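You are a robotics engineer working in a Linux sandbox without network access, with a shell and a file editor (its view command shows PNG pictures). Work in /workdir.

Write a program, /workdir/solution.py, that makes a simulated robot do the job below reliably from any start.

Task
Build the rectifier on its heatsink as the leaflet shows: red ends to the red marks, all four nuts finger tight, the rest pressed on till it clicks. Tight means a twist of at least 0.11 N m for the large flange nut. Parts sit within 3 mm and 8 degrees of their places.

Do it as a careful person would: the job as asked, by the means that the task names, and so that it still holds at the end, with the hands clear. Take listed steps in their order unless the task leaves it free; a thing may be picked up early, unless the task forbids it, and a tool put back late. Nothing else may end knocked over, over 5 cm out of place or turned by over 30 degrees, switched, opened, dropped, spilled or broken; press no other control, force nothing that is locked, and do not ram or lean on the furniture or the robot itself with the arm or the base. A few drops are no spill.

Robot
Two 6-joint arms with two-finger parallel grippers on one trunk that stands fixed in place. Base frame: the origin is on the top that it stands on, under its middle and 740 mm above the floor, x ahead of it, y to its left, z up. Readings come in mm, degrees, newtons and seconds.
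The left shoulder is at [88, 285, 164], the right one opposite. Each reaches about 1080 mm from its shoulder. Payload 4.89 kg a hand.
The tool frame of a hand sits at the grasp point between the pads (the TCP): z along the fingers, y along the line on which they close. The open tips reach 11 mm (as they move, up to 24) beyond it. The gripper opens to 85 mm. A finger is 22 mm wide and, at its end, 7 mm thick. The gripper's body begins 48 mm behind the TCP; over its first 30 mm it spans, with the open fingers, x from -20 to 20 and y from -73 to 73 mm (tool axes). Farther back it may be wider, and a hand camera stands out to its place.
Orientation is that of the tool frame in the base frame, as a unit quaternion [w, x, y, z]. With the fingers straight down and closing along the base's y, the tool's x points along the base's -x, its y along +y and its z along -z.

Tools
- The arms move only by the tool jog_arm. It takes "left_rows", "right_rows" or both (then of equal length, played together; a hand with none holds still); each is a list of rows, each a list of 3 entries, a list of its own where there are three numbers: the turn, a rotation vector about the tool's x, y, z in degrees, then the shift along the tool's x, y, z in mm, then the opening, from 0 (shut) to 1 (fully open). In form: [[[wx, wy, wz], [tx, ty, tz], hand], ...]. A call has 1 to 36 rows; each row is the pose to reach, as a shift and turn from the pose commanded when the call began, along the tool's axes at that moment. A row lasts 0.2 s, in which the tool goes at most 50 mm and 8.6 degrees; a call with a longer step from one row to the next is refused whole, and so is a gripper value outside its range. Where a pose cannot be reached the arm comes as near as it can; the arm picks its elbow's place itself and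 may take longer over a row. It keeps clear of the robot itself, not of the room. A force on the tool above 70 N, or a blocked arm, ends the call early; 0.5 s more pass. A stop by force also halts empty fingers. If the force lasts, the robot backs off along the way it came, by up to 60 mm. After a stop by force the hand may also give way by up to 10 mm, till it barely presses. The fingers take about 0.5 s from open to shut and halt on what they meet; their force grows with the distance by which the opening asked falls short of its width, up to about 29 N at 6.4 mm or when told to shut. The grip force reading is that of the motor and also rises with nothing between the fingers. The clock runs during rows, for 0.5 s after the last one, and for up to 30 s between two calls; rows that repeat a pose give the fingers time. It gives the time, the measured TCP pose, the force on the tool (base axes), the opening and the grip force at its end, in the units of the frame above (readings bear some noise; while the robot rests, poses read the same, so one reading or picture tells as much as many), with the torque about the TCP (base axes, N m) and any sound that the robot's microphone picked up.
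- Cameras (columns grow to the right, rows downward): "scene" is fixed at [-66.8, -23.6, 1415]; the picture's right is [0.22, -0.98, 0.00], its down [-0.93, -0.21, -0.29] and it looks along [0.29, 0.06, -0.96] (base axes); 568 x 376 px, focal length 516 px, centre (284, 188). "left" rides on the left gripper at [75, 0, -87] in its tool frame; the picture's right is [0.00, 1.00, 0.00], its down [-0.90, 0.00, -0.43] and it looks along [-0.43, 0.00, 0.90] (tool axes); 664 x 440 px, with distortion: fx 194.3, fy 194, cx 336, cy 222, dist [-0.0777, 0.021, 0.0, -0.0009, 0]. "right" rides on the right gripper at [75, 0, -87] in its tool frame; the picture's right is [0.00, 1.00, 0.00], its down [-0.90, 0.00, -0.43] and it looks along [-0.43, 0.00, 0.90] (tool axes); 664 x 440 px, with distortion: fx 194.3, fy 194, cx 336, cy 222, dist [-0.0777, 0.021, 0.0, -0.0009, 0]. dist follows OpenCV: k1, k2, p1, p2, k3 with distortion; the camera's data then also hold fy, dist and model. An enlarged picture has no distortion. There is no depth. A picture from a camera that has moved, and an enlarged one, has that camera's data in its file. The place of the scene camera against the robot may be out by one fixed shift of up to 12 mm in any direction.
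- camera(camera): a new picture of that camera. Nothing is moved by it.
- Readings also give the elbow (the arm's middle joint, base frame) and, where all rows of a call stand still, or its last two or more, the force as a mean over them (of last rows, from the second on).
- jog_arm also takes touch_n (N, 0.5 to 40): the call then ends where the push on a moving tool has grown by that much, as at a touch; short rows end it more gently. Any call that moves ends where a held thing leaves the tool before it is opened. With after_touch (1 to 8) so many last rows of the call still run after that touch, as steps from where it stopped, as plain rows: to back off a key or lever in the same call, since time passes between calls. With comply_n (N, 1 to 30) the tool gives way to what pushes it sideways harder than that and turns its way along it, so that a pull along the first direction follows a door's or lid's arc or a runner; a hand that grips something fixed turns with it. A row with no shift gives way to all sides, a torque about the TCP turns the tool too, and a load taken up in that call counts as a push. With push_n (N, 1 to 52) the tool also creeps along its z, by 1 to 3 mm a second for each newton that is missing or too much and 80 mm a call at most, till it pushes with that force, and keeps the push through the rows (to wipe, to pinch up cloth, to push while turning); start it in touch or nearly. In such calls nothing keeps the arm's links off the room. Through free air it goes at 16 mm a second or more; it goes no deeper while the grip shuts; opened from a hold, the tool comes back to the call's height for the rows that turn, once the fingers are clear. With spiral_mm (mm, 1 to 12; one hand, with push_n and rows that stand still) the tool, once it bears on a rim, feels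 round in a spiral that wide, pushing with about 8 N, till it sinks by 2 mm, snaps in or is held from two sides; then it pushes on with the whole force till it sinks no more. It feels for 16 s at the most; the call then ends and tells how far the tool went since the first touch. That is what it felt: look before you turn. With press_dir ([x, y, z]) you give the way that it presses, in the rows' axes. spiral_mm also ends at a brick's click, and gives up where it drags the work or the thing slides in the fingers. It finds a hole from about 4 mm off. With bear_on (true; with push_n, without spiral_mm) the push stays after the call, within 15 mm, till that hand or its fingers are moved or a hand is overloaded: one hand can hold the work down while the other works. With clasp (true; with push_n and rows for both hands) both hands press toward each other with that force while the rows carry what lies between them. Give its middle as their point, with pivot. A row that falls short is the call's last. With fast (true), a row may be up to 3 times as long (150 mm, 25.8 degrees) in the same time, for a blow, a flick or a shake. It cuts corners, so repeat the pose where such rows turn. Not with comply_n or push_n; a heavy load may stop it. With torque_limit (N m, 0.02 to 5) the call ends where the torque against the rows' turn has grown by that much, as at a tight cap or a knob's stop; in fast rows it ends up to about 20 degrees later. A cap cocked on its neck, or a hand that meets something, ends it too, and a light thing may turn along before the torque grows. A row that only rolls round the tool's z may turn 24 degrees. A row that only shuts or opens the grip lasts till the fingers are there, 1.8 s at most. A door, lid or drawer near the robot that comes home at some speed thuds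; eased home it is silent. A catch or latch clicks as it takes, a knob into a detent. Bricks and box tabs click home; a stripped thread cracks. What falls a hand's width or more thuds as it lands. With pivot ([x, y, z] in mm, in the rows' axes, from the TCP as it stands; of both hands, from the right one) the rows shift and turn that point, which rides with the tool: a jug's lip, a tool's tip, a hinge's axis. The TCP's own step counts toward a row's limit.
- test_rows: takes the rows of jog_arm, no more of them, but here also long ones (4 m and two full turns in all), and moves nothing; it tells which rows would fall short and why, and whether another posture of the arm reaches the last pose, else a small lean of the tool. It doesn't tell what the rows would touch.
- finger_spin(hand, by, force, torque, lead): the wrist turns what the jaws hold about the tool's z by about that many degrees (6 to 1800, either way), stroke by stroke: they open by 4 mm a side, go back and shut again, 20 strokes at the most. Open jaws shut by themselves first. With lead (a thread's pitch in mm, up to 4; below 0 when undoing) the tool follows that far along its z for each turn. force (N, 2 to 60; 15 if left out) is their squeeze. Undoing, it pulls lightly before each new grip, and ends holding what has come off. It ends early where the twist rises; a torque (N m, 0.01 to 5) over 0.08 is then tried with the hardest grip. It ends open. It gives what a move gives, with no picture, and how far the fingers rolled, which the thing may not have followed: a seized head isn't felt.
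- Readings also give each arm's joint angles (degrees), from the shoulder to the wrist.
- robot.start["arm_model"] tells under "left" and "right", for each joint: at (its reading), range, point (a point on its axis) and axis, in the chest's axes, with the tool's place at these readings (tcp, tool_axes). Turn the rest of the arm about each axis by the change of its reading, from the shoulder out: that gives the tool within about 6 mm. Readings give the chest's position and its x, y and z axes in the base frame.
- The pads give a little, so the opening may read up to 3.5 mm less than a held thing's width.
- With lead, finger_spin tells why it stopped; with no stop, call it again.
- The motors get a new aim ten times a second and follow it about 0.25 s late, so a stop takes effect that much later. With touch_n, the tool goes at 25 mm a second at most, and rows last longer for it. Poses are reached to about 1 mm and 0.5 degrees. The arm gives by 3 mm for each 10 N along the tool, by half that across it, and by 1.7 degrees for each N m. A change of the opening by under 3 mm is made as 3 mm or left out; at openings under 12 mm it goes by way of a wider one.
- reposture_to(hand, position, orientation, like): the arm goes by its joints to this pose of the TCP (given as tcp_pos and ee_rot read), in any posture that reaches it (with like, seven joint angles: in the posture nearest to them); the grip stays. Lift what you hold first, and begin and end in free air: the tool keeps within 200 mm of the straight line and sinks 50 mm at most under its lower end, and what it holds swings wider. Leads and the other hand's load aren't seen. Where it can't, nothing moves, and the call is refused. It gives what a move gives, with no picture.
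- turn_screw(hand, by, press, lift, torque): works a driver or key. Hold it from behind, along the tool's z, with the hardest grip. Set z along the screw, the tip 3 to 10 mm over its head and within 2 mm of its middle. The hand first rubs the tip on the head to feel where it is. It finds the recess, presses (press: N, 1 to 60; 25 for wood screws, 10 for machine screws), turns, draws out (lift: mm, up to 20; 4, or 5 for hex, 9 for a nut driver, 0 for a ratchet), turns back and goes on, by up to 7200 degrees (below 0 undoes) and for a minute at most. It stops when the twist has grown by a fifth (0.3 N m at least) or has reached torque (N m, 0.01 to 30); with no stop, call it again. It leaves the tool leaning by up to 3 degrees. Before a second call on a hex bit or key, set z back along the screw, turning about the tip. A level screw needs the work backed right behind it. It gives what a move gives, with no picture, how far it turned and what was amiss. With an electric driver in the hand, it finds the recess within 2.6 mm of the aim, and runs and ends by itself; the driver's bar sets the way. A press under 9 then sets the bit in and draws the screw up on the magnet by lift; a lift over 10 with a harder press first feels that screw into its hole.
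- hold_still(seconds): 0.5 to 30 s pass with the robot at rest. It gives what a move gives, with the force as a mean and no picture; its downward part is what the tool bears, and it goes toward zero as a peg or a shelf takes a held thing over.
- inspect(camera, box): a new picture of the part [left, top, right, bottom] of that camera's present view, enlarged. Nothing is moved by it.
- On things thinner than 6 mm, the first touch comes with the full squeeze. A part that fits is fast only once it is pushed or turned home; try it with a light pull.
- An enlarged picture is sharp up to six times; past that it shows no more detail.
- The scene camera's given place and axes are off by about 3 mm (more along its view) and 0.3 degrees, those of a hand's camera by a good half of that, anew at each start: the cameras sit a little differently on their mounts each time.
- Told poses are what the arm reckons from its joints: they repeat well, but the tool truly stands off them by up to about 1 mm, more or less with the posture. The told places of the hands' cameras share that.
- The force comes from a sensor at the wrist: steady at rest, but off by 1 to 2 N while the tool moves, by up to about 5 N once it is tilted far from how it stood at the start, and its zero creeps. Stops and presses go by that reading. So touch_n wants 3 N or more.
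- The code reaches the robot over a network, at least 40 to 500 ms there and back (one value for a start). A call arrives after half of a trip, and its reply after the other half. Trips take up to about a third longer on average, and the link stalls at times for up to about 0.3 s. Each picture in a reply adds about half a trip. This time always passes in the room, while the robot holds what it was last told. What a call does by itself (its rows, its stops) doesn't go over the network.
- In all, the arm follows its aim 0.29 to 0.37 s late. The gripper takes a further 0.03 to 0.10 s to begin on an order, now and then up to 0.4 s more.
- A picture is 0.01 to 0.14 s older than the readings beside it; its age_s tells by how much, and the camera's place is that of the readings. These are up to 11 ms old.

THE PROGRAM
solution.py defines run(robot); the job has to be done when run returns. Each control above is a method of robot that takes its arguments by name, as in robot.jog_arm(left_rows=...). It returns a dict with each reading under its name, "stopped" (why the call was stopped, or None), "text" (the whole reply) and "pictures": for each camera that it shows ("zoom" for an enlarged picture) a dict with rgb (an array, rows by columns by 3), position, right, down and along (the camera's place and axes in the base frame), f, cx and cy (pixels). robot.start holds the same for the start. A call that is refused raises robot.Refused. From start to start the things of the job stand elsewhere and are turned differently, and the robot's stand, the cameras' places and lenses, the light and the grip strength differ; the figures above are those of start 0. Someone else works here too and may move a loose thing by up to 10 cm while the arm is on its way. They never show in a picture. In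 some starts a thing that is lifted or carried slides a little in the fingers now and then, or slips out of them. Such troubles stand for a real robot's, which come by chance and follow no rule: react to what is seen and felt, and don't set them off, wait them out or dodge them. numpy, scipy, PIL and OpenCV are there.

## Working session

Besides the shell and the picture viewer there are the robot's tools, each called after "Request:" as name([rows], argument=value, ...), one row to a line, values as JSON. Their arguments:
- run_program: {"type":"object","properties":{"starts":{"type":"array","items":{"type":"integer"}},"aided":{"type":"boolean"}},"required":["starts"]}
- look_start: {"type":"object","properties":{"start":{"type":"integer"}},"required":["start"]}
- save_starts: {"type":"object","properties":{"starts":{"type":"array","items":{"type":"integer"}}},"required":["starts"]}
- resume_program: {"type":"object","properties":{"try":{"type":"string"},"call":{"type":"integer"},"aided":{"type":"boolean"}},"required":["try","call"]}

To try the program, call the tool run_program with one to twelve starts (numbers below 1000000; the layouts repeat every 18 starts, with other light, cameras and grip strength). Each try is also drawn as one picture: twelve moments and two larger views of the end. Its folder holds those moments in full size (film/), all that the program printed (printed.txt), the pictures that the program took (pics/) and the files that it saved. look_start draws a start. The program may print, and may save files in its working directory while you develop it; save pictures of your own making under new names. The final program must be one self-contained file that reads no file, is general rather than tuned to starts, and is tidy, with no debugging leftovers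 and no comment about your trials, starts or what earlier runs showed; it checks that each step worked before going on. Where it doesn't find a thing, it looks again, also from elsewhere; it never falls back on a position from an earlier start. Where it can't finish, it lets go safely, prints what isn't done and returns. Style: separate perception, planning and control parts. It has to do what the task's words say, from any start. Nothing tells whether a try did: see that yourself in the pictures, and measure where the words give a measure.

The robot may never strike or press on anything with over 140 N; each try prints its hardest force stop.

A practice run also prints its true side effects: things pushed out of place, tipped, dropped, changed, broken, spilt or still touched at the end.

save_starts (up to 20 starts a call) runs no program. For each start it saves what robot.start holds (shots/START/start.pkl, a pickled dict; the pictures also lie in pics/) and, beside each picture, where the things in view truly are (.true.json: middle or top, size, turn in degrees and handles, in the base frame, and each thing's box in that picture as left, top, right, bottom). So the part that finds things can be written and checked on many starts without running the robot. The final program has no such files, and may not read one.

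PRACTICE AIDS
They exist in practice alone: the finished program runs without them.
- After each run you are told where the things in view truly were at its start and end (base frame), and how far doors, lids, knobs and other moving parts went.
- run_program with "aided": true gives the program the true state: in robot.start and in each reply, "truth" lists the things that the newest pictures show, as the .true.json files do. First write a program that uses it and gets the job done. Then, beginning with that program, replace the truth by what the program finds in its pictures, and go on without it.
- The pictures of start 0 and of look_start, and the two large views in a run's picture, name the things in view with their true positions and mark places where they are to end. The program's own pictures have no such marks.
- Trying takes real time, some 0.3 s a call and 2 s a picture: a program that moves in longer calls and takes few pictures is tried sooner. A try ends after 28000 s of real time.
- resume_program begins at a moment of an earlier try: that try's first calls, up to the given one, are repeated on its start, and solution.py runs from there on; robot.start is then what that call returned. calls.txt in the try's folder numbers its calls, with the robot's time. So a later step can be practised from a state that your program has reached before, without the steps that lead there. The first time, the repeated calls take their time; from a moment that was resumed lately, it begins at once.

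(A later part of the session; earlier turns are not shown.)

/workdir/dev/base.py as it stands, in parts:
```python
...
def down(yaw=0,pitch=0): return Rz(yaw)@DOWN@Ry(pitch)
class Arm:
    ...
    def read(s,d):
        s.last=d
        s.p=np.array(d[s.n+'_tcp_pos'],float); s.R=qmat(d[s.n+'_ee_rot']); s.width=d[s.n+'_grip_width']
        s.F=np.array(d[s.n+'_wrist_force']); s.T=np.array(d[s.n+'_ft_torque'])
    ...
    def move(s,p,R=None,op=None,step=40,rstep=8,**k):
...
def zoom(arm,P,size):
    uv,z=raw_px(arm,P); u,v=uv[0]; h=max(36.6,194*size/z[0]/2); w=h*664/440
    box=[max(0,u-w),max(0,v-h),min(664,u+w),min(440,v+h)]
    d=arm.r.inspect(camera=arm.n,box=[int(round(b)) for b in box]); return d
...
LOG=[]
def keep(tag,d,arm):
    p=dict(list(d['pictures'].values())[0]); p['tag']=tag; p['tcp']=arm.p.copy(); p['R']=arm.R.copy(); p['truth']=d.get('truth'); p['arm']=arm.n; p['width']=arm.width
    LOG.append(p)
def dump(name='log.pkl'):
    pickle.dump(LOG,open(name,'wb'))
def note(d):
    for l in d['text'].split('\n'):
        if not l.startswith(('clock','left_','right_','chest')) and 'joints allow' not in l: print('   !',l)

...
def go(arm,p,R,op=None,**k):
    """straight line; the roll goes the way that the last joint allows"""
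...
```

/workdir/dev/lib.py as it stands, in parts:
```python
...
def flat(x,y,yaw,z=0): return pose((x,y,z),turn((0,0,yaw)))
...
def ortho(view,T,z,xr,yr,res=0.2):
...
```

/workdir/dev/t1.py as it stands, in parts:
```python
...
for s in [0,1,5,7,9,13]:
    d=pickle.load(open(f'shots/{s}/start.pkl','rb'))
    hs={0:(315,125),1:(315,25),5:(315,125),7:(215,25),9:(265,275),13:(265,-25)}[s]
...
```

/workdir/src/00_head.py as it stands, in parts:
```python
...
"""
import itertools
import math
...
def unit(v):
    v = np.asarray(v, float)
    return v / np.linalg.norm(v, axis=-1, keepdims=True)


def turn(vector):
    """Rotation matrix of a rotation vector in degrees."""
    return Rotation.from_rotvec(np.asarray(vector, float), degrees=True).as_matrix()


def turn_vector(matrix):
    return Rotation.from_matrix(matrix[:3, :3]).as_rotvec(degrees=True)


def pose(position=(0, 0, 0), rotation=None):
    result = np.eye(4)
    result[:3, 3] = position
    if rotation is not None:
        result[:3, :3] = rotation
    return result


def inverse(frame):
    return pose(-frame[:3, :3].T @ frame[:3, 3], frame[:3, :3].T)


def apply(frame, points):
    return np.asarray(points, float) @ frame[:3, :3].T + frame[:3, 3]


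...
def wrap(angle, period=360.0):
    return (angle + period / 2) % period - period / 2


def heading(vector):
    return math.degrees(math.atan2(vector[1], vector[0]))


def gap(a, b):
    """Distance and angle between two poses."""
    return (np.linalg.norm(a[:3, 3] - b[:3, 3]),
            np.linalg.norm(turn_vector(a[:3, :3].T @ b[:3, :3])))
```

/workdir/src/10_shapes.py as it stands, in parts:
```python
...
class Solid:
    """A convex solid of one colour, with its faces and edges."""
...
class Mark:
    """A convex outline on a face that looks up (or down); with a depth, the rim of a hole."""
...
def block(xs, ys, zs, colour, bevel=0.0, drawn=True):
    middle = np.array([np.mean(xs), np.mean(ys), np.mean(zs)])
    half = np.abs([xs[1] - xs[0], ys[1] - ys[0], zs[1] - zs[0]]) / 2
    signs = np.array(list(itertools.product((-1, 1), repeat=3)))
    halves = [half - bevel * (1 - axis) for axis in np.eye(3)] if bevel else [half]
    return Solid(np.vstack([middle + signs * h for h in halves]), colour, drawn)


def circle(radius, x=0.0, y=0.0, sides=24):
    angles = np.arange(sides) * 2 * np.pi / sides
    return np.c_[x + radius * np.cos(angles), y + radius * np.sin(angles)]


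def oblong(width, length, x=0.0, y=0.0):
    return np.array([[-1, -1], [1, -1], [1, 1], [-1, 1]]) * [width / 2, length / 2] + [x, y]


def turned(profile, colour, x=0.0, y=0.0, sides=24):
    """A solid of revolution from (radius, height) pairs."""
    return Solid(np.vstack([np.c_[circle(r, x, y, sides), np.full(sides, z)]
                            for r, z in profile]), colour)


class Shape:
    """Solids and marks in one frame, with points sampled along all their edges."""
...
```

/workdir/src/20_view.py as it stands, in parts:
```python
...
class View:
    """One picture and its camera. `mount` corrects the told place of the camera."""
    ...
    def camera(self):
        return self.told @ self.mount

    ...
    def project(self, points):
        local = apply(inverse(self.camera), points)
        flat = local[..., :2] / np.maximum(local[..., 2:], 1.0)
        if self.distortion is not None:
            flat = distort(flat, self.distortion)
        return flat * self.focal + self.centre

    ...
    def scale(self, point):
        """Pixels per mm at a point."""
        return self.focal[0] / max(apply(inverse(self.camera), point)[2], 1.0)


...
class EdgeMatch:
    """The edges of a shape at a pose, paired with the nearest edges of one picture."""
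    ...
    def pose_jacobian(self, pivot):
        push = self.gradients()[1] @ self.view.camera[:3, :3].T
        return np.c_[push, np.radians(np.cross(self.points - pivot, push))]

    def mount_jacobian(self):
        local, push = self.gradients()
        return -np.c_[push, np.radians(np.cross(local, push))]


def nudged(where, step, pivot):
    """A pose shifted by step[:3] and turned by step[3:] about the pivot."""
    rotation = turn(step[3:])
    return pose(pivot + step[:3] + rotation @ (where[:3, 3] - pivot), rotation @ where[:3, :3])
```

View /workdir/v/a.png

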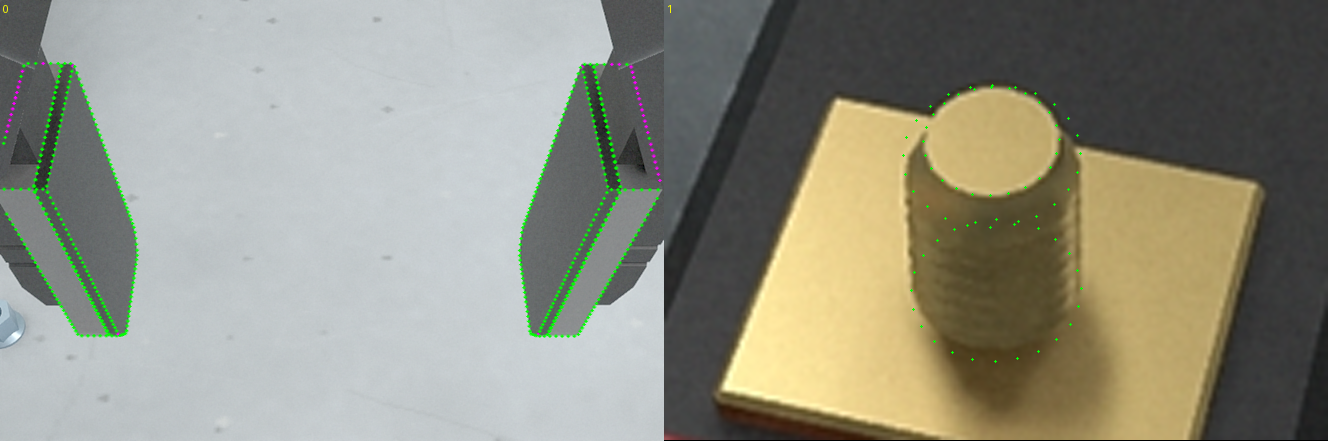

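```bash
cd /workdir; cat dev/base.py > solution.py; cat >> solution.py <<'EOF'
def run(robot):
    R=Arm(robot,'right'); L=Arm(robot,'left')
    note(go(R,(380,-230,220),down(90),1))
    note(go(L,(400,200,330),down(-90,0)))
    note(go(L,(400,110,330),down(-90,-45)))
    for op in (1,.5,.2,0):
        R.move(R.p,op=op); L.read(robot.hold_still(seconds=0.5)); R.read(L.last)
        keep('grip',zoom(L,R.p+[0,0,50],230),L); LOG[-1]['other']=(R.p.copy(),R.R.copy(),R.width)
    note(go(R,(380,-230,220),down(0),.5)); L.read(robot.hold_still(seconds=0.5)); R.read(L.last)
    keep('grip',zoom(L,R.p+[0,0,50],230),L); LOG[-1]['other']=(R.p.copy(),R.R.copy(),R.width)
    note(go(L,(400,300,250),down(-140,-35)))
    keep('mast',robot.camera(camera='left'),L)
    keep('mast',zoom(L,(0,0,150),400),L)
    note(go(L,(400,260,100),down(0)))
    keep('rest',zoom(L,(410,260,7),130),L)
    note(go(L,(480,260,100),down(0)))
    keep('rest',zoom(L,(410,260,7),130),L)
    note(go(L,(410,300,100),down(-90)))
    keep('rest',zoom(L,(410,260,7),130),L)
    keep('sinkside',zoom(L,(315,125,25),160),L)
    keep('rlink',zoom(L,(450,380,15),130),L)
    dump()
EOF
```

```text
(no output)
```

Request:
run_program(starts=[1], aided=true)

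```text
start 1: the program ran to its end; ended at 44 s after 30 calls; force stops 0; side effects: none; picture: runs/009_start1/film.png
truly, at the start (base frame, mm): red sleeved link middle [450.0, 380.0, 21.0], turned -165.0 degrees; black sleeved link middle [460.0, 41.0, 21.0], turned -52.0 degrees; diode module middle [164.0, -39.0, 18.0], turned 166.0 degrees; large flange nut middle [316.0, -302.0, 6.0], turned 135.0 degrees; large flange nut middle [383.0, -271.0, 6.0], turned 64.0 degrees; diode module middle [273.0, 334.0, 18.0], turned -24.0 degrees; large flange nut middle [308.0, 171.0, 6.0], turned 85.0 degrees; large flange nut middle [476.0, -224.0, 6.0], turned 20.0 degrees; terminal boot middle [357.0, -179.0, 14.0], turned -108.0 degrees; current sensor middle [159.0, -273.0, 9.0], turned -101.0 degrees; thermal switch middle [264.0, -257.0, 10.0], turned -146.0 degrees; snubber capacitor middle [217.0, -295.0, 13.0], turned -173.0 degrees; leaflet middle [629.0, 3.0, 133.0], turned -90.0 degrees; link rest middle [410.0, 260.0, 7.0], turned -90.0 degrees; finned heatsink middle [315.0, 25.0, 33.0], turned -90.0 degrees
truly, at the end (base frame, mm): red sleeved link middle [450.0, 380.0, 21.0], turned -165.0 degrees; black sleeved link middle [460.0, 41.0, 21.0], turned -52.0 degrees; diode module middle [164.0, -39.0, 18.0], turned 166.0 degrees; large flange nut middle [316.0, -302.0, 6.0], turned 135.0 degrees; large flange nut middle [383.0, -271.0, 6.0], turned 64.0 degrees; diode module middle [273.0, 334.0, 18.0], turned -24.0 degrees; large flange nut middle [308.0, 171.0, 6.0], turned 85.0 degrees; large flange nut middle [476.0, -224.0, 6.0], turned 20.0 degrees; terminal boot middle [357.0, -179.0, 14.0], turned -108.0 degrees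; current sensor middle [159.0, -273.0, 9.0], turned -101.0 degrees; thermal switch middle [264.0, -257.0, 10.0], turned -146.0 degrees; snubber capacitor middle [217.0, -295.0, 13.0], turned -173.0 degrees; link rest middle [410.0, 260.0, 7.0], turned -90.0 degrees; finned heatsink middle [315.0, 25.0, 33.0], turned -90.0 degrees; leaflet middle [629.0, 3.0, 133.0], turned -90.0 degrees; amp meter middle [330.0, -550.0, 12.0], turned -96.0 degrees
```

```bash
cd /workdir; cat > dev/t6.py <<'EOF'
exec(open('/workdir/dev/lib.py').read())
L=pickle.load(open(sorted(glob.glob('runs/*/log.pkl'))[-1],'rb'))
ims=[]
for k in (0,1,2,4):
    p=L[k]; T=pose(*p['other'][:2]); print(p['other'][2])
    F=T@pose((0,0,0),np.array([Y,Z,X]).T if k<4 else np.array([X,Z,-Y]).T)
    v=View(p); v.rgb=(255*(v.rgb/255.)**0.6).astype('u1')
    ims.append(ortho(v,F,0,(-100,120),(-170,40),0.5))
b=np.hstack(ims)
r=ortho(View(L[8]),flat(410,260,-90),14,(-110,110),(-105,105),0.5)
c=np.hstack([r]+[cv2.resize(L[k]['rgb'][::-1,::-1],(660,420)) for k in (6,10)])
Image.fromarray(np.vstack([b,c])).save('v/a.png')
EOF
python3 dev/t6.py
```

```text
85.0
42.3
16.4
42.7
```

View /workdir/v/a.png

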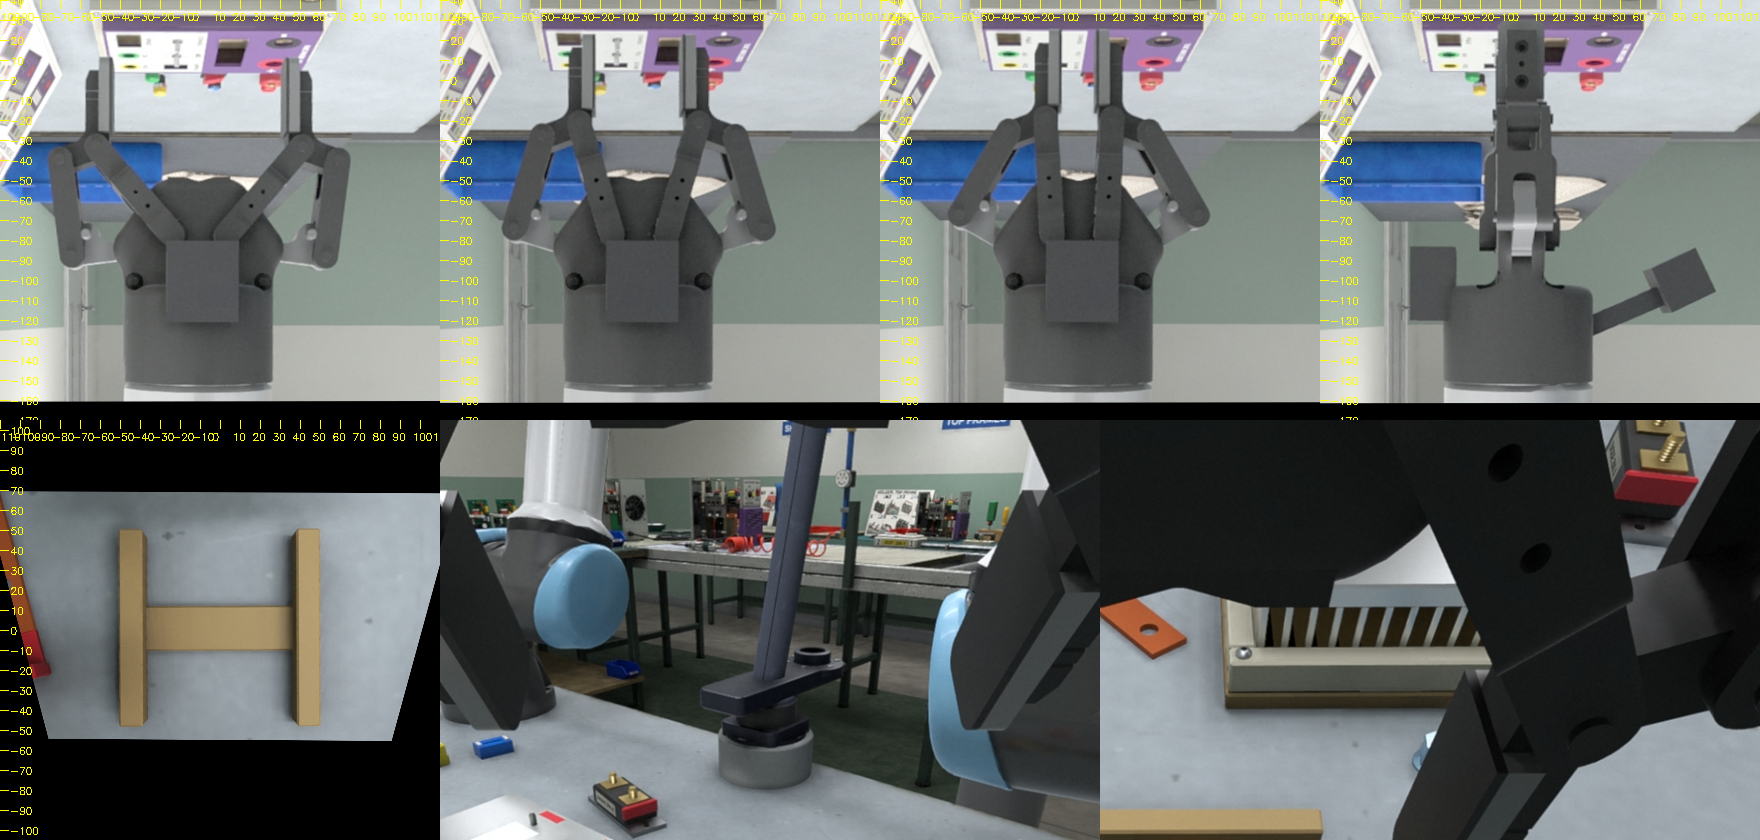

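```bash
cd /workdir; cat > dev/t7.py <<'EOF'
exec(open('/workdir/dev/lib.py').read())
ims=[]
for s,y,xr,zr in((14,0,(-300,200),(-20,560)),(13,-235,(350,850),(-20,560)),(17+18,0,(-300,200),(-20,560))):
    v=View(pickle.load(open(f'shots/{s}/start.pkl','rb'))['pictures']['scene']); v.rgb=(255*(v.rgb/255.)**0.7).astype('u1')
    F=pose((0,y,0),np.array([X,Z,-Y]).T)
    Xg,Yg=np.meshgrid(np.arange(*xr,1.),np.arange(zr[1],zr[0],-1.))
    im=cv2.remap(v.rgb,v.project(apply(F,np.stack([Xg,Yg,0*Xg],-1))).astype('f4'),None,cv2.INTER_LINEAR)
    for k in range(xr[0],xr[1],50): cv2.line(im,(k-xr[0],570),(k-xr[0],580),(255,255,0)); cv2.putText(im,str(k),(k-xr[0]-10,565),0,.35,(255,255,0))
    for k in range(0,560,50): cv2.line(im,(0,560-k),(8,560-k),(255,255,0)); cv2.putText(im,str(k),(10,564-k),0,.35,(255,255,0))
    ims.append(im)
Image.fromarray(np.hstack(ims)).save('v/a.png')
EOF
python3 dev/t7.py
```

```text
(no output)
```

View /workdir/v/a.png

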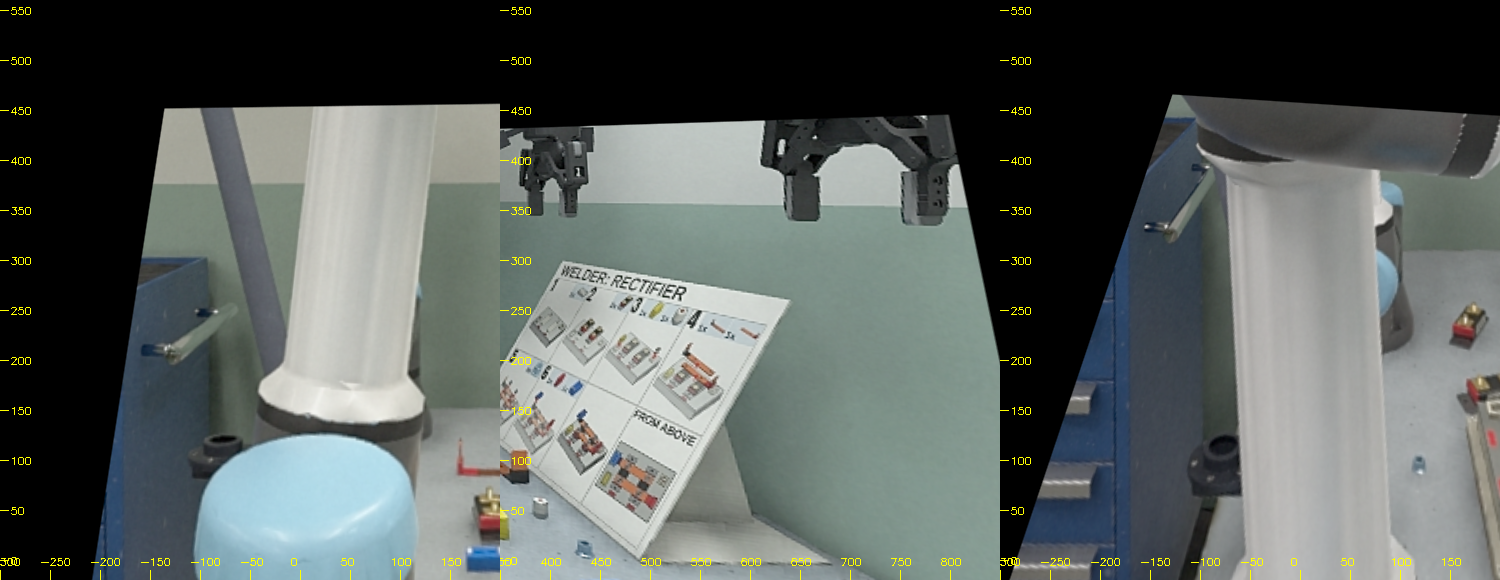

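```bash
cd /workdir; cat > src/12_parts.py <<'EOF'
def module_shape():
    solids = [block((-17, 17), (-47, 47), (0, 5), None),
              block((-17, 17), (-33, 33), (3, 25), "black", 2.0),
              block((-17.1, 17.1), (-33.4, -30.6), (12, 24.2), "red", 0.6)]
    holes = []
    for side in (-1, 1):
        solids += [block((-10.9, 10.9), (side * 11.1, side * 28.9), (25, 25.8), "brass"),
                   turned([(4, 25.8), (4, 34.6), (3.05, 36.5)], "brass", 0, side * 20, 16)]
        holes.append(Mark(circle(2.85, 0, side * 41, 16), 5, depth=5))
    return Shape(solids, holes, 2.0)


def link_shape(sleeve):
    tab = [(67 + x * thick, y * wide, z) for x in (-1, 1) for y in (-1, 1)
           for thick, wide, z in ((1.5, 10, 18), (1.5, 10, 40.3), (0.3, 8.6, 42.3))]
    return Shape([block((-70, 45), (-10, 10), (0, 3), "copper"),
                  block((45, 63.5), (-10.4, 10.4), (0, 3.2), sleeve),
                  block((63.5, 70.5), (-12, 12), (0, 18), sleeve, 1.0),
                  Solid(tab, "copper")],
                 [Mark(circle(4.55, x, 0, 20), 3, "hole", depth=3) for x in LINK_HOLES], 2.0)


def capacitor_shape():
    foot = [(x * (7 - cut), y * (15.5 - cut), z) for x in (-1, 1) for y in (-1, 1)
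            for cut, z in ((1.0, 0), (0, 1.3), (0, 9))]
    return Shape([Solid(foot, "yellow"), block((-7, 7), (-15.5, 15.5), (7, 25.8), "yellow", 2.0)],
                 spacing=1.2)


def switch_shape():
    return Shape([turned([(7.2, 0), (8, 1.2), (8, 6.8)], None),
                  turned([(8, 6.8), (8, 17.8), (7, 19)], "white"),
                  turned([(2.55, 19), (2.55, 19.3)], "red", sides=16)], spacing=1.2)


def nut_shape():
    return Shape([turned([(8.8, 0), (8.8, 1.1), (6.4, 2.4)], "steel"),
                  turned([(7.52, 1.5), (7.52, 11)], "steel", sides=6)],
                 [Mark(circle(4.15, sides=16), 11, "hole"),
                  Mark(circle(4.15, sides=16), 0, "hole", facing=-1)], 1.0)


def boot_shape():
    return Shape([block((-6, 6), (-13.8, 13.8), (0, 24.5), "red"),
                  block((-6, 6), (-13.9, 13.9), (24.5, 27.5), "red", 0.8)], spacing=1.2)


def sensor_shape():
    clips = [block((-6, 6), (side * 13.5, side * 17.5), (15, 17), "white") for side in (-1, 1)]
    return Shape([block((-11, 11), (-19, 19), (0, 15), "blue")] + clips,
                 [Mark(oblong(3.6, 20.6), 15, "hole")], 1.2)


def heatsink_shape():
    """In its frame z = 0 is the top face, and the red marks lie toward -y."""
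    solids = [block((-99.1, 99.1), (-64.1, 64.1), (-4, 0), None),
              block((-88.55, -67.45), (-55.05, -16.95), (0, 8), None),
              block((66, 90), (23, 47), (0, 6), None)]
    marks = [Mark(oblong(14.4, 31.4, -78, -36), 8, depth=8), Mark(circle(8.2, 78, 35), 6, depth=6)]
    for x in (-36, 36):
        marks += [Mark(oblong(24, 8, x, -57), 0.05, "red"), Mark(oblong(31, 70, x), 0.05)]
        solids += [turned([(2.6, 0), (2.6, 8), (1.05, 11)], None, x, y, 8) for y in (-41, 41)]
    return Shape(solids, marks, 2.5)


def rest_shape():
    return Shape([block((-51, -39), (-50, 50), (0, 14), "wood"),
                  block((39, 51), (-50, 50), (0, 14), "wood"),
                  block((-39, 39), (-12, 12), (0, 4), "wood")], spacing=3.0)


def tip_reach(width):
    """How far the finger tips reach beyond the TCP at an opening."""
    return 25.0 - 57.15 * (1 - math.sqrt(1 - ((width / 2 - 5.6) / 57.15) ** 2))


def pads_shape(width):
    """The two finger pads at an opening, in the tool's frame."""
    tip, inner = tip_reach(width), width / 2 + 0.1
    outline = ((11, tip - 37.3), (11, tip - 3.4), (8.4, tip))
    return Shape([Solid([(k * x, side * (inner + y), z) for x, z in outline for k in (-1, 1)
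                         for y in layer], None)
                  for side in (-1, 1) for layer in ((0, 1.56), (1.56, 6.6))], spacing=1.2)


@functools.lru_cache(maxsize=None)
def hand_shape(width):
    """The whole gripper with its camera at an opening, in the tool's frame."""
    tip, inner = tip_reach(width), width / 2
    solids = [block((-20, 20), (-42, 42), (-105, -48), None),
              block((-56, 38), (-38, 38), (-150, -82), None),
              block((38, 98), (-21, 21), (-126, -84), None)]
    for side in (-1, 1):
        linkage = ((12, inner, tip - 38), (12, inner + 16, tip - 38), (13, inner + 32, tip - 43),
                   (19.5, 63 + width / 8, tip - 92), (19.5, 7, -80), (19.5, inner, tip - 48))
        solids += [block((-11, 11), (side * inner, side * (inner + 6.7)), (tip - 38, tip), None),
                   block((-8, 8), (side * (inner + 6), side * (inner + 13.5)), (tip - 38, tip - 6), None),
                   Solid([(k * x, side * y, z) for x, y, z in linkage for k in (-1, 1)], None)]
    return Shape(solids, spacing=5.0)


class Grip:
    """Where a part can be pinched: the point between the finger tips, the line of closing
    and the width there. A grip that is `fitting` also suits putting the part in its place."""

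    def __init__(self, point, axis, width, fitting=True):
        self.point, self.axis = np.array(point, float), unit(axis)
        self.width, self.fitting = width, fitting


class Kind:
    """A kind of part. `period` is the turn about its z after which it looks the same (0: any),
    `ups` are the directions in its frame that can point up when it lies on the bench."""

    def __init__(self, name, shape, colour, period, grips=(), ups=(Z,), count=1):
        self.name, self.shape, self.colour, self.period = name, shape, colour, period
        self.grips, self.ups, self.count = grips, ups, count


LINK_HOLES = (-54.0, 18.0)
LINK_GRIPS = (Grip((67, 0, 20), X, 3.0), Grip((-12, 0, 0.7), Y, 20.0, fitting=False))
LINK_UPS = (Z, unit((0.018, 1, 0)), unit((0.018, -1, 0)), unit((0.28, 0, -1)))
BOX_UPS = (Z, X, Y, -Z)

MODULE = Kind("diode module", module_shape(), "brass", 360,
              (Grip((0, 0, 7), X, 34.0), Grip((0, 18, 7), X, 34.0, False),
               Grip((0, -18, 7), X, 34.0, False), Grip((0, 0, 12), Y, 66.4, False)),
              (Z, X, -X, -Z), count=2)
CAPACITOR = Kind("snubber capacitor", capacitor_shape(), "yellow", 180,
                 (Grip((0, 0, 11), Y, 31.0), Grip((0, 0, 11), X, 14.0)), BOX_UPS)
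SWITCH = Kind("thermal switch", switch_shape(), "white", 0,
              [Grip((0, 0, 8.5), turn(Z * angle) @ X, 16.0) for angle in range(0, 180, 30)],
              (Z, X, -Z))
BLACK_LINK = Kind("black sleeved link", link_shape("black"), "copper", 360, LINK_GRIPS, LINK_UPS)
RED_LINK = Kind("red sleeved link", link_shape("red"), "copper", 360, LINK_GRIPS, LINK_UPS)
NUT = Kind("large flange nut", nut_shape(), "steel", 60,
           [Grip((0, 0, 3.2), turn(Z * angle) @ X, 13.0) for angle in (30, 90, 150)],
           (Z, unit((0, 1, -0.23)), -Z), count=4)
BOOT = Kind("terminal boot", boot_shape(), "red", 180,
            (Grip((0, 0, 8), X, 12.0), Grip((0, 0, 8), Y, 27.6)), BOX_UPS)
SENSOR = Kind("current sensor", sensor_shape(), "blue", 180,
              (Grip((0, 0, 2.5), X, 22.0), Grip((0, 0, 2.5), Y, 38.0)), BOX_UPS)
LINK_REST = Kind("link rest", rest_shape(), "wood", 180)
KINDS = (MODULE, CAPACITOR, SWITCH, BLACK_LINK, RED_LINK, NUT, BOOT, SENSOR, LINK_REST)

HEATSINK = heatsink_shape()
HEATSINK_TOP = 46.0
HEATSINK_BODY = Shape([block((-106, 106), (-75, 75), (-HEATSINK_TOP, -22), None),
                       block((-100, 100), (-65, 65), (-22, 0), None)] + HEATSINK.solids[1:],
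                      spacing=6.0)
PAD_TOP, LINK_THICKNESS, COLLAR_TOP, STUD_TOP, PITCH = 25.8, 3.0, 18.0, 36.5, 1.25


EOF
sed -i 's/^import itertools/import functools\nimport itertools/' src/00_head.py
cat > src/22_fit.py <<'EOF'
EDGE_WEIGHT = 0.15
FINE_REACHES = (8, 6, 4, 3, 2, 2)


class Fit:
    """A fitted pose, with the share of the shape's visible edges that the pictures bear out."""

    def __init__(self, where, matches, covariance):
        self.pose, self.covariance = where, covariance
        self.count = sum(match.count for match in matches)
        good = sum(((np.abs(m.offset) < 1.2) & (m.strength > 0.2)).sum() for m in matches)
        self.share = good / max(self.count, 1)


def spread(shifts, turns, axes=np.eye(3)):
    """Information matrix of a pose known to within these shifts and turns along the axes."""
    both = np.kron(np.eye(2), axes)
    return both @ np.diag(1 / np.square(np.r_[shifts, turns])) @ both.T


def fit_pose(views, shape, start, information, reaches=FINE_REACHES, covers=None, prior=None):
    """Moves a shape till its edges lie on those of the pictures. `information` tells how well
    `prior` (or the start) is known; `covers` gives for a view what may hide the shape."""
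    where, prior = start, start if prior is None else prior
    for reach in (*reaches, None):
        matches = [EdgeMatch(view, shape, where, reach or 2, covers(view) if covers else ())
                   for view in views]
        pivot = apply(where, shape.middle)
        error = np.r_[pivot - apply(prior, shape.middle), turn_vector(where[:3, :3] @ prior[:3, :3].T)]
        normal, pull = information.copy(), -information @ error
        for match in matches:
            if match.count:
                jacobian = match.pose_jacobian(pivot)
                weights = match.weights(reach or 2) * EDGE_WEIGHT / max(1, (reach or 2) / 3) ** 2
                normal += jacobian.T @ (jacobian * weights[:, None])
                pull += jacobian.T @ (weights * match.offset)
        if reach is None:
            return Fit(where, matches, np.linalg.inv(normal))
        where = nudged(where, np.linalg.solve(normal, pull), pivot)


def fit_mount(pad_views, views, shape, where):
    """Finds how the camera truly sits on its hand, from pictures of the hand's own pads and of
    one fixed shape from several sides. Gives the mount, the shape's pose and the worst share."""
    mount, start = np.eye(4), where
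    pads = [pads_shape(view.opening) for view in pad_views]
    known = np.diag(1 / np.square([2.5] * 3 + [0.2] * 3 + [10, 10, 1.0, 0.15, 0.15, 3]))
    for reach in (24, 18, 12, 9, 6, 4, 3, 2, 2):
        normal = known.copy()
        pull = -known @ np.r_[mount[:3, 3], turn_vector(mount), where[:3, 3] - start[:3, 3],
                              turn_vector(where[:3, :3] @ start[:3, :3].T)]
        shares = []
        for view, own in itertools.zip_longest([*pad_views, *views], pads):
            view.mount = mount
            match = (EdgeMatch(view, own, view.tool, reach) if own else
                     EdgeMatch(view, shape, where, reach, hand_cover(view)))
            if not match.count:
                continue
            moves = np.zeros((match.count, 6)) if own else match.pose_jacobian(where[:3, 3])
            jacobian = np.c_[match.mount_jacobian(), moves]
            weights = match.weights(reach) * EDGE_WEIGHT / max(1, reach / 3) ** 2
            normal += jacobian.T @ (jacobian * weights[:, None])
            pull += jacobian.T @ (weights * match.offset)
            shares.append(Fit(where, [match], None).share)
        step = np.linalg.solve(normal, pull)
        mount = mount @ pose(step[:3], turn(step[3:6]))
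        where = nudged(where, step[6:], where[:3, 3])
    return mount, where, shares


def hand_cover(view):
    """The gripper that carries a view's camera, as something that hides what lies behind."""
    if view.tool is None:
        return []
    return [(fingers_shape(round(view.opening)), view.tool)]


@functools.lru_cache(maxsize=None)
def fingers_shape(width):
    solids = hand_shape(width).solids
    return Shape(solids[:1] + solids[3:], spacing=50.0)


EOF
cat > src/30_kinematics.py <<'EOF'
# ======================================================================================
# Planning: the arms' postures, clearances and paths
# ======================================================================================

FINGERS_DOWN = np.diag([-1.0, 1.0, -1.0])
UPPER_ARM, FOREARM, SIDE_STEP, WRIST_STEP, TOOL_LENGTH = 425.0, 392.0, 134.0, 100.0, 242.0


def pointing_down(yaw, lean=0.0):
    """Tool orientation turned by yaw about the vertical and leaned about its closing line."""
    return turn(Z * yaw) @ FINGERS_DOWN @ turn(Y * lean)


def beads(start, end, radius, count):
    return np.c_[np.linspace(start, end, count), np.full(count, radius)]


def sphere_gap(a, b):
    return (np.linalg.norm(a[:, None, :3] - b[None, :, :3], axis=2) - a[:, None, 3] - b[None, :, 3]).min()


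MAST = np.vstack([beads((0, 0, 0), (0, 0, 70), 52, 3), beads((-85, 0, 100), (48, 0, 100), 32, 7),
                  beads((0, 0, 100), (-240, 0, 1100), 24, 36)])
HAND_BEADS = np.array([(0, 0, -142, 42), (-8, 0, -105, 48), (80, 0, -100, 30), (0, 0, -65, 30),
                       (0, 45, -75, 28), (0, -45, -75, 28), (0, 38, -38, 25), (0, -38, -38, 25),
                       (0, 20, 0, 22), (0, -20, 0, 22)], float)


class Linkage:
    """One arm. A posture is (swing, reach, height, pitch, bend, roll): the first joint, the place
    of the first wrist joint in the arm's plane, and the three angles of the wrist."""

    def __init__(self, model, chest):
        self.base = np.array(model["point"][0], float) + chest
        self.mirror = np.array([1.0, math.copysign(1, model["axis"][0][2]), 1.0])
        self.limits = np.array([model["range"][k] for k in (0, 1, 3, 4, 5, 6)], float)

    def posture(self, tool):
        """The posture that puts the tool at a pose, or None."""
        along, across = tool[:3, 2] * self.mirror, tool[:3, 0] * self.mirror
        wrist = (tool[:3, 3] - self.base) * self.mirror - TOOL_LENGTH * along
        radius = math.hypot(wrist[0], wrist[1])
        if radius < SIDE_STEP + 10:
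            return None
        swing = heading(wrist) - math.degrees(math.asin(SIDE_STEP / radius))
        ahead, side = self._plane(swing)
        bend = -math.asin(np.clip(along @ side, -1, 1))
        hang = along + side * math.sin(bend)
        pitch = math.atan2(-hang @ ahead, -hang[2])
        link = math.cos(pitch) * ahead - math.sin(pitch) * Z
        first = wrist - WRIST_STEP * link
        roll = math.atan2(-np.cross(link, across) @ along, -link @ across)
        return np.array([wrap(swing), first @ ahead, first[2], *np.degrees([pitch, bend, roll])])

    @staticmethod
    def _plane(swing):
        c, s = math.cos(math.radians(swing)), math.sin(math.radians(swing))
        return np.array([c, s, 0]), np.array([-s, c, 0])

    def joints(self, posture):
        """The six joint angles of a posture, or None beyond the arm's span."""
        swing, reach, height, pitch, bend, roll = posture
        cosine = (reach ** 2 + height ** 2 - UPPER_ARM ** 2 - FOREARM ** 2) / (2 * UPPER_ARM * FOREARM)
        if abs(cosine) > 1:
            return None
        elbow = math.acos(cosine)
        lift = math.atan2(reach, height) - math.atan2(FOREARM * math.sin(elbow), UPPER_ARM + FOREARM * cosine)
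        lift, elbow = math.degrees(lift), math.degrees(elbow)
        return np.array([swing, lift, elbow, lift + elbow - pitch, 90 + bend, roll])

    def allows(self, posture):
        joints = None if posture is None else self.joints(posture)
        margin = np.array([2, 2, 1, 2, 2, 2])
        return (joints is not None and joints[2] > 14 and abs(posture[4]) < 66
                and np.all(joints > self.limits[:, 0] + margin)
                and np.all(joints < self.limits[:, 1] - margin))

    def _wrist(self, posture):
        ahead, side = self._plane(posture[0])
        pitch, bend, roll = np.radians(posture[3:])
        link = math.cos(pitch) * ahead - math.sin(pitch) * Z
        along = -(math.sin(pitch) * ahead + math.cos(pitch) * Z) * math.cos(bend) - side * math.sin(bend)
        across = -link * math.cos(roll) - np.cross(along, link) * math.sin(roll)
        return ahead, side, link, along, across, posture[1] * ahead + posture[2] * Z

    def tool(self, posture):
        _, side, link, along, across, first = self._wrist(posture)
        point = first + SIDE_STEP * side + WRIST_STEP * link + TOOL_LENGTH * along
        along, across = along * self.mirror, across * self.mirror
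        return pose(self.base + point * self.mirror, np.array([across, np.cross(along, across), along]).T)

    def spheres(self, posture):
        """The arm as spheres: (base and upper arm, elbow and forearm, wrist, hand)."""
        ahead, side, link, along, _, first = self._wrist(posture)
        lift = math.radians(self.joints(posture)[1])
        elbow = UPPER_ARM * (math.sin(lift) * ahead + math.cos(lift) * Z)
        second, third = first + SIDE_STEP * side, first + SIDE_STEP * side + WRIST_STEP * link
        groups = [np.vstack([beads(-self.base[2] * Z, -self.base[2] * Z, 76, 1),
                             beads(-110 * Z, 20 * Z, 62, 4), beads(40 * side, 158 * side, 62, 4),
                             beads(138 * side, elbow + 138 * side, 53, 11)]),
                  np.vstack([beads(elbow + 20 * side, elbow + 150 * side, 58, 4),
                             beads(elbow + 7 * side, first + 7 * side, 41, 12)]),
                  np.vstack([beads(first - 6 * side, second, 42, 5), beads(second - 20 * link, third, 42, 5),
                             beads(third - 20 * along, third + 70 * along, 42, 4)])]
        for group in groups:
            group[:, :3] = self.base + group[:, :3] * self.mirror
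        return (*groups, np.c_[apply(self.tool(posture), HAND_BEADS[:, :3]), HAND_BEADS[:, 3]])


EOF
cat > src/40_control.py <<'EOF'
# ======================================================================================
# Control: moving the arms and taking pictures
# ======================================================================================

FULL_OPENING = 85.0
POSE_SCATTER = np.diag(np.square([0.4] * 3 + [0.2] * 3))


class Setback(Exception):
    """A step did not work out; the job may try it again in another way."""


class Arm:
    """One arm with its gripper and camera. The rows of a call count from the commanded pose,
    which is not told, so `aim` estimates it from the rows given and the poses measured."""

    def __init__(self, robot, side):
        self.robot, self.side = robot, side
        self.linkage = Linkage(robot.start["arm_model"][side], np.array(robot.start["chest position"]))
        self.read(robot.start)
        self.hand = min(1.0, self.width / FULL_OPENING)
        self.forget_aim()
        self.lens = View(robot.start["pictures"][side])
        self.lens_on_tool = inverse(self.tool) @ self.lens.told
        self.mount = np.eye(4)
        self.load = None

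    def read(self, reply):
        self.reply = reply
        w, x, y, z = reply[self.side + "_ee_rot"]
        self.tool = pose(reply[self.side + "_tcp_pos"], Rotation.from_quat([x, y, z, w]).as_matrix())
        self.width = max(0.0, reply[self.side + "_grip_width"])
        self.force = np.array(reply[self.side + "_wrist_force"], float)
        self.torque = np.array(reply[self.side + "_ft_torque"], float)
        return reply

    @property
    def posture(self):
        return self.linkage.posture(self.tool)

    def forget_aim(self):
        self.aim, self.doubt = self.tool.copy(), POSE_SCATTER.copy()

    def _learn_aim(self, target):
        carry = np.eye(6)
        carry[:3, 3:] = np.radians(np.cross(np.eye(3), target[:3, 3] - self.aim[:3, 3]).T)
        doubt = carry @ self.doubt @ carry.T + 0.01 * POSE_SCATTER
        miss = np.r_[self.tool[:3, 3] - target[:3, 3], turn_vector(self.tool[:3, :3] @ target[:3, :3].T)]
        if np.linalg.norm(self.force) > 4.0:
            self.aim, self.doubt = target, doubt
        elif miss @ np.linalg.solve(doubt + POSE_SCATTER, miss) > 40:
            self.forget_aim()
        else:
            gain = doubt @ np.linalg.inv(doubt + POSE_SCATTER)
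            self.aim, self.doubt = nudged(target, gain @ miss, target[:3, 3]), doubt - gain @ doubt

    def jog(self, poses, **options):
        """One call through the poses. Tells whether it ran to its end."""
        steps = [inverse(self.aim) @ target for target in poses]
        rows = [[turn_vector(step).tolist(), step[:3, 3].tolist(), self.hand] for step in steps]
        reply = self.read(self.robot.jog_arm(**{self.side + "_rows": rows}, **options))
        if reply["stopped"] or "push_n" in options or "comply_n" in options:
            self.forget_aim()
        else:
            self._learn_aim(poses[-1])
        return not reply["stopped"]

    def follow(self, poses, **options):
        """Goes through the poses in as many calls as it takes. Tells whether all ran."""
        poses = list(poses)
        while poses:
            count = 1
            while count < min(36, len(poses)) and gap(self.aim, poses[count])[1] < 150:
                count += 1
            if not self.jog(poses[:count], **options):
                return False
            if count < len(poses) and gap(self.tool, poses[count])[0] > 48:
                return False
            poses = poses[count:]
        return True

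    def slide(self, target, step=30.0, **options):
        """Goes straight to a pose."""
        distance, angle = gap(self.aim, target)
        count = max(1, math.ceil(max(distance / step, angle / 7.5)))
        swing = turn_vector(self.aim[:3, :3].T @ target[:3, :3])
        return self.follow([pose(self.aim[:3, 3] + share * (target[:3, 3] - self.aim[:3, 3]),
                                 self.aim[:3, :3] @ turn(share * swing))
                            for share in np.arange(1, count + 1) / count], **options)

    def open_to(self, width):
        self.hand = float(np.clip(width / FULL_OPENING, 0, 1))
        self.jog([self.aim])

    def rest(self, seconds=0.5):
        self.read(self.robot.hold_still(seconds=seconds))

    def predicted_view(self, tool):
        """The hand's whole picture as it would be with the tool at a pose."""
        view = copy.copy(self.lens)
        view.told, view.mount = tool @ self.lens_on_tool, self.mount
        return view

    def _view(self, picture):
        view = View(picture, self.mount, opening=self.width)
        view.tool = pose(self.tool[:3, 3], view.told[:3, :3] @ self.lens_on_tool[:3, :3].T)
        return view

    def look(self, box=None):
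        """A picture of the whole view, or an enlarged one of a box in it."""
        if box is None:
            return self._view(self.robot.camera(camera=self.side)["pictures"][self.side])
        return self._view(self.robot.inspect(camera=self.side, box=box)["pictures"]["zoom"])

    def look_at(self, points, margin=8.0):
        """An enlarged picture that just takes in the points, with a margin in mm."""
        whole = self.predicted_view(self.tool)
        pixels, size = whole.project(points), np.array([whole.width, whole.height], float)
        low, high = np.clip(pixels.min(0), 0, size), np.clip(pixels.max(0), 0, size)
        extent = high - low + 2 * margin * whole.scale(np.mean(points, 0))
        half = size / 2 * np.clip((extent / size).max(), 1 / 6, 1)
        middle = np.clip((low + high) / 2, half, size - half)
        return self.look([int(round(v)) for v in (*(middle - half), *(middle + half))])


EOF
sed -i 's/^import functools/import copy\nimport functools/' src/00_head.py
cat > dev/build.py <<'EOF'
import glob,sys
src=''.join(open(f).read() for f in sorted(glob.glob('/workdir/src/*.py')))
for extra in sys.argv[1:]: src+='\n\n'+open(extra).read()
src=src.rstrip()+'\n'
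compile(src,'solution.py','exec')
open('/workdir/solution.py','w').write(src)
print(len(src.split('\n')),'lines')
EOF
cat > dev/t8.py <<'EOF'
exec(open('/workdir/dev/lib.py').read())
for s in (0,4,9):
    d=pickle.load(open(f'shots/{s}/start.pkl','rb'))
    class R: start=d
    for side in('left','right'):
        a=Arm(R,side); p=a.posture; print(p,a.linkage.joints(p),d[side+'_joint angles'],gap(a.linkage.tool(p),a.tool),a.linkage.spheres(p)[1][4],d[side+'_elbow'])
T=pose((300,100,50),pointing_down(70,30)); p=a.linkage.posture(T); print(gap(a.linkage.tool(p),T))
t=time.time()
for i in range(100): a.linkage.spheres(p)
print((time.time()-t)*10,'ms')
L=pickle.load(open('runs/005_start1/log.pkl','rb')); L2=pickle.load(open('runs/007_start1/log.pkl','rb'))
def V(p): return View(p,tool=pose(p['tcp'],np.array([p['right'],p['down'],p['along']]).T@np.array([[0,-.9023,-.431],[1,0,0],[0,-.431,.9023]]).T),opening=p['width'])
t=time.time()
for pv,vs in (([L2[0]],[17,23,31]),([L2[1]],[17,23,31]),([L2[0],L2[2]],[17]),([L2[0],L2[2]],[]),([],[17,27,31]),([L2[0]],[21,25,35])):
    m,w,sh=fit_mount([V(p) for p in pv],[V(L[i]) for i in vs],HEATSINK,flat(316,24,-90,46)); print(m[:3,3],turn_vector(m),w[:3,3],turn_vector(w),np.array(sh))
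print(time.time()-t)
EOF
python3 dev/t8.py
```

```text
[-11.66 386.77 375.4    0.    -0.   -11.66] [-11.66  -0.28  97.55  97.27  90.   -11.66] [-11.6, -0.3, 0.0, 97.5, 97.2, 90.0, -11.6] (np.float64(1.1368683772161603e-13), np.float64(9.54166404439055e-15)) [ 59.37 412.62 589.09  41.  ] [60.1, 413.0, 589.0]
[  6.17 523.92 347.9    0.    -0.     6.17] [ 6.17 18.63 79.41 98.04 90.    6.17] [6.2, 18.6, 0.0, 79.5, 98.1, 90.0, 6.1] (np.float64(1.4210854715202004e-13), np.float64(8.74652537402467e-15)) [ 194.24 -398.54  566.83   41.  ] [194.0, -399.1, 567.0]
[-35.09 319.77 407.2    0.    -0.   -35.09] [-35.09  -9.76 101.46  91.7   90.   -35.09] [-35.1, -9.8, 0.0, 101.4, 91.6, 90.0, -35.2] (np.float64(8.038873388460929e-14), np.float64(0.0)) [  4.97 372.95 582.95  41.  ] [5.1, 373.0, 583.1]
[ 41.99 457.66 387.5    0.    -0.    41.99] [41.99  9.07 85.64 94.71 90.   41.99] [42.0, 9.1, 0.0, 85.6, 94.7, 90.0, 42.0] (np.float64(7.105427357601002e-14), np.float64(0.0)) [ 105.   -369.88  583.79   41.  ] [104.9, -370.1, 584.1]
[-72.61 443.24 381.39   0.11  -0.03 -72.73] [-72.61   7.21  88.69  95.78  89.97 -72.73] [-72.6, 7.2, 0.0, 88.7, 95.8, 90.0, -72.7] (np.float64(8.038873388460929e-14), np.float64(3.0066509670385155e-15)) [ 82.71 468.99 585.74  41.  ] [83.1, 468.9, 586.0]
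[ 33.63 486.92 376.9    0.    -0.    33.63] [33.63 13.15 82.26 95.41 90.   33.63] [33.6, 13.2, 0.0, 82.2, 95.3, 90.0, 33.6] (np.float64(1.9923724739797355e-13), np.float64(2.2263882770244617e-14)) [ 136.71 -360.44  577.96   41.  ] [137.1, -360.1, 578.0]
(np.float64(1.2789769243681803e-13), np.float64(6.541612432706007e-15))
0.2847003936767578 ms
[ 0.18  1.51 -0.58] [ 0.07 -0.28 -0.  ] [315.67  24.45  45.86] [ -0.19  -0.01 -89.93] [0.92 0.87 0.57 0.79]
[ 0.16  1.35 -0.92] [-0.02 -0.27 -0.03] [315.65  24.41  45.92] [ -0.07  -0.04 -89.92] [0.92 0.86 0.64 0.82]
[ 0.03  1.47 -0.57] [ 0.06 -0.18  0.06] [315.63  24.62  45.8 ] [ -0.01  -0.   -89.94] [0.93 0.92 0.86]
[ 0.03  1.47 -0.57] [ 0.06 -0.18  0.06] [316.  24.  46.] [  0.   0. -90.] [0.93 0.92]
[-0.81  1.29 -0.58] [ 0.04 -0.06  0.12] [315.54  24.3   45.74] [  0.07   0.02 -89.92] [0.86 0.88 0.84]
[ 0.45  1.58 -0.59] [ 0.11 -0.46 -0.11] [315.76  24.4   45.8 ] [  0.06  -0.2  -90.  ] [0.89 0.94 0.9  0.84]
0.9908978939056396
```

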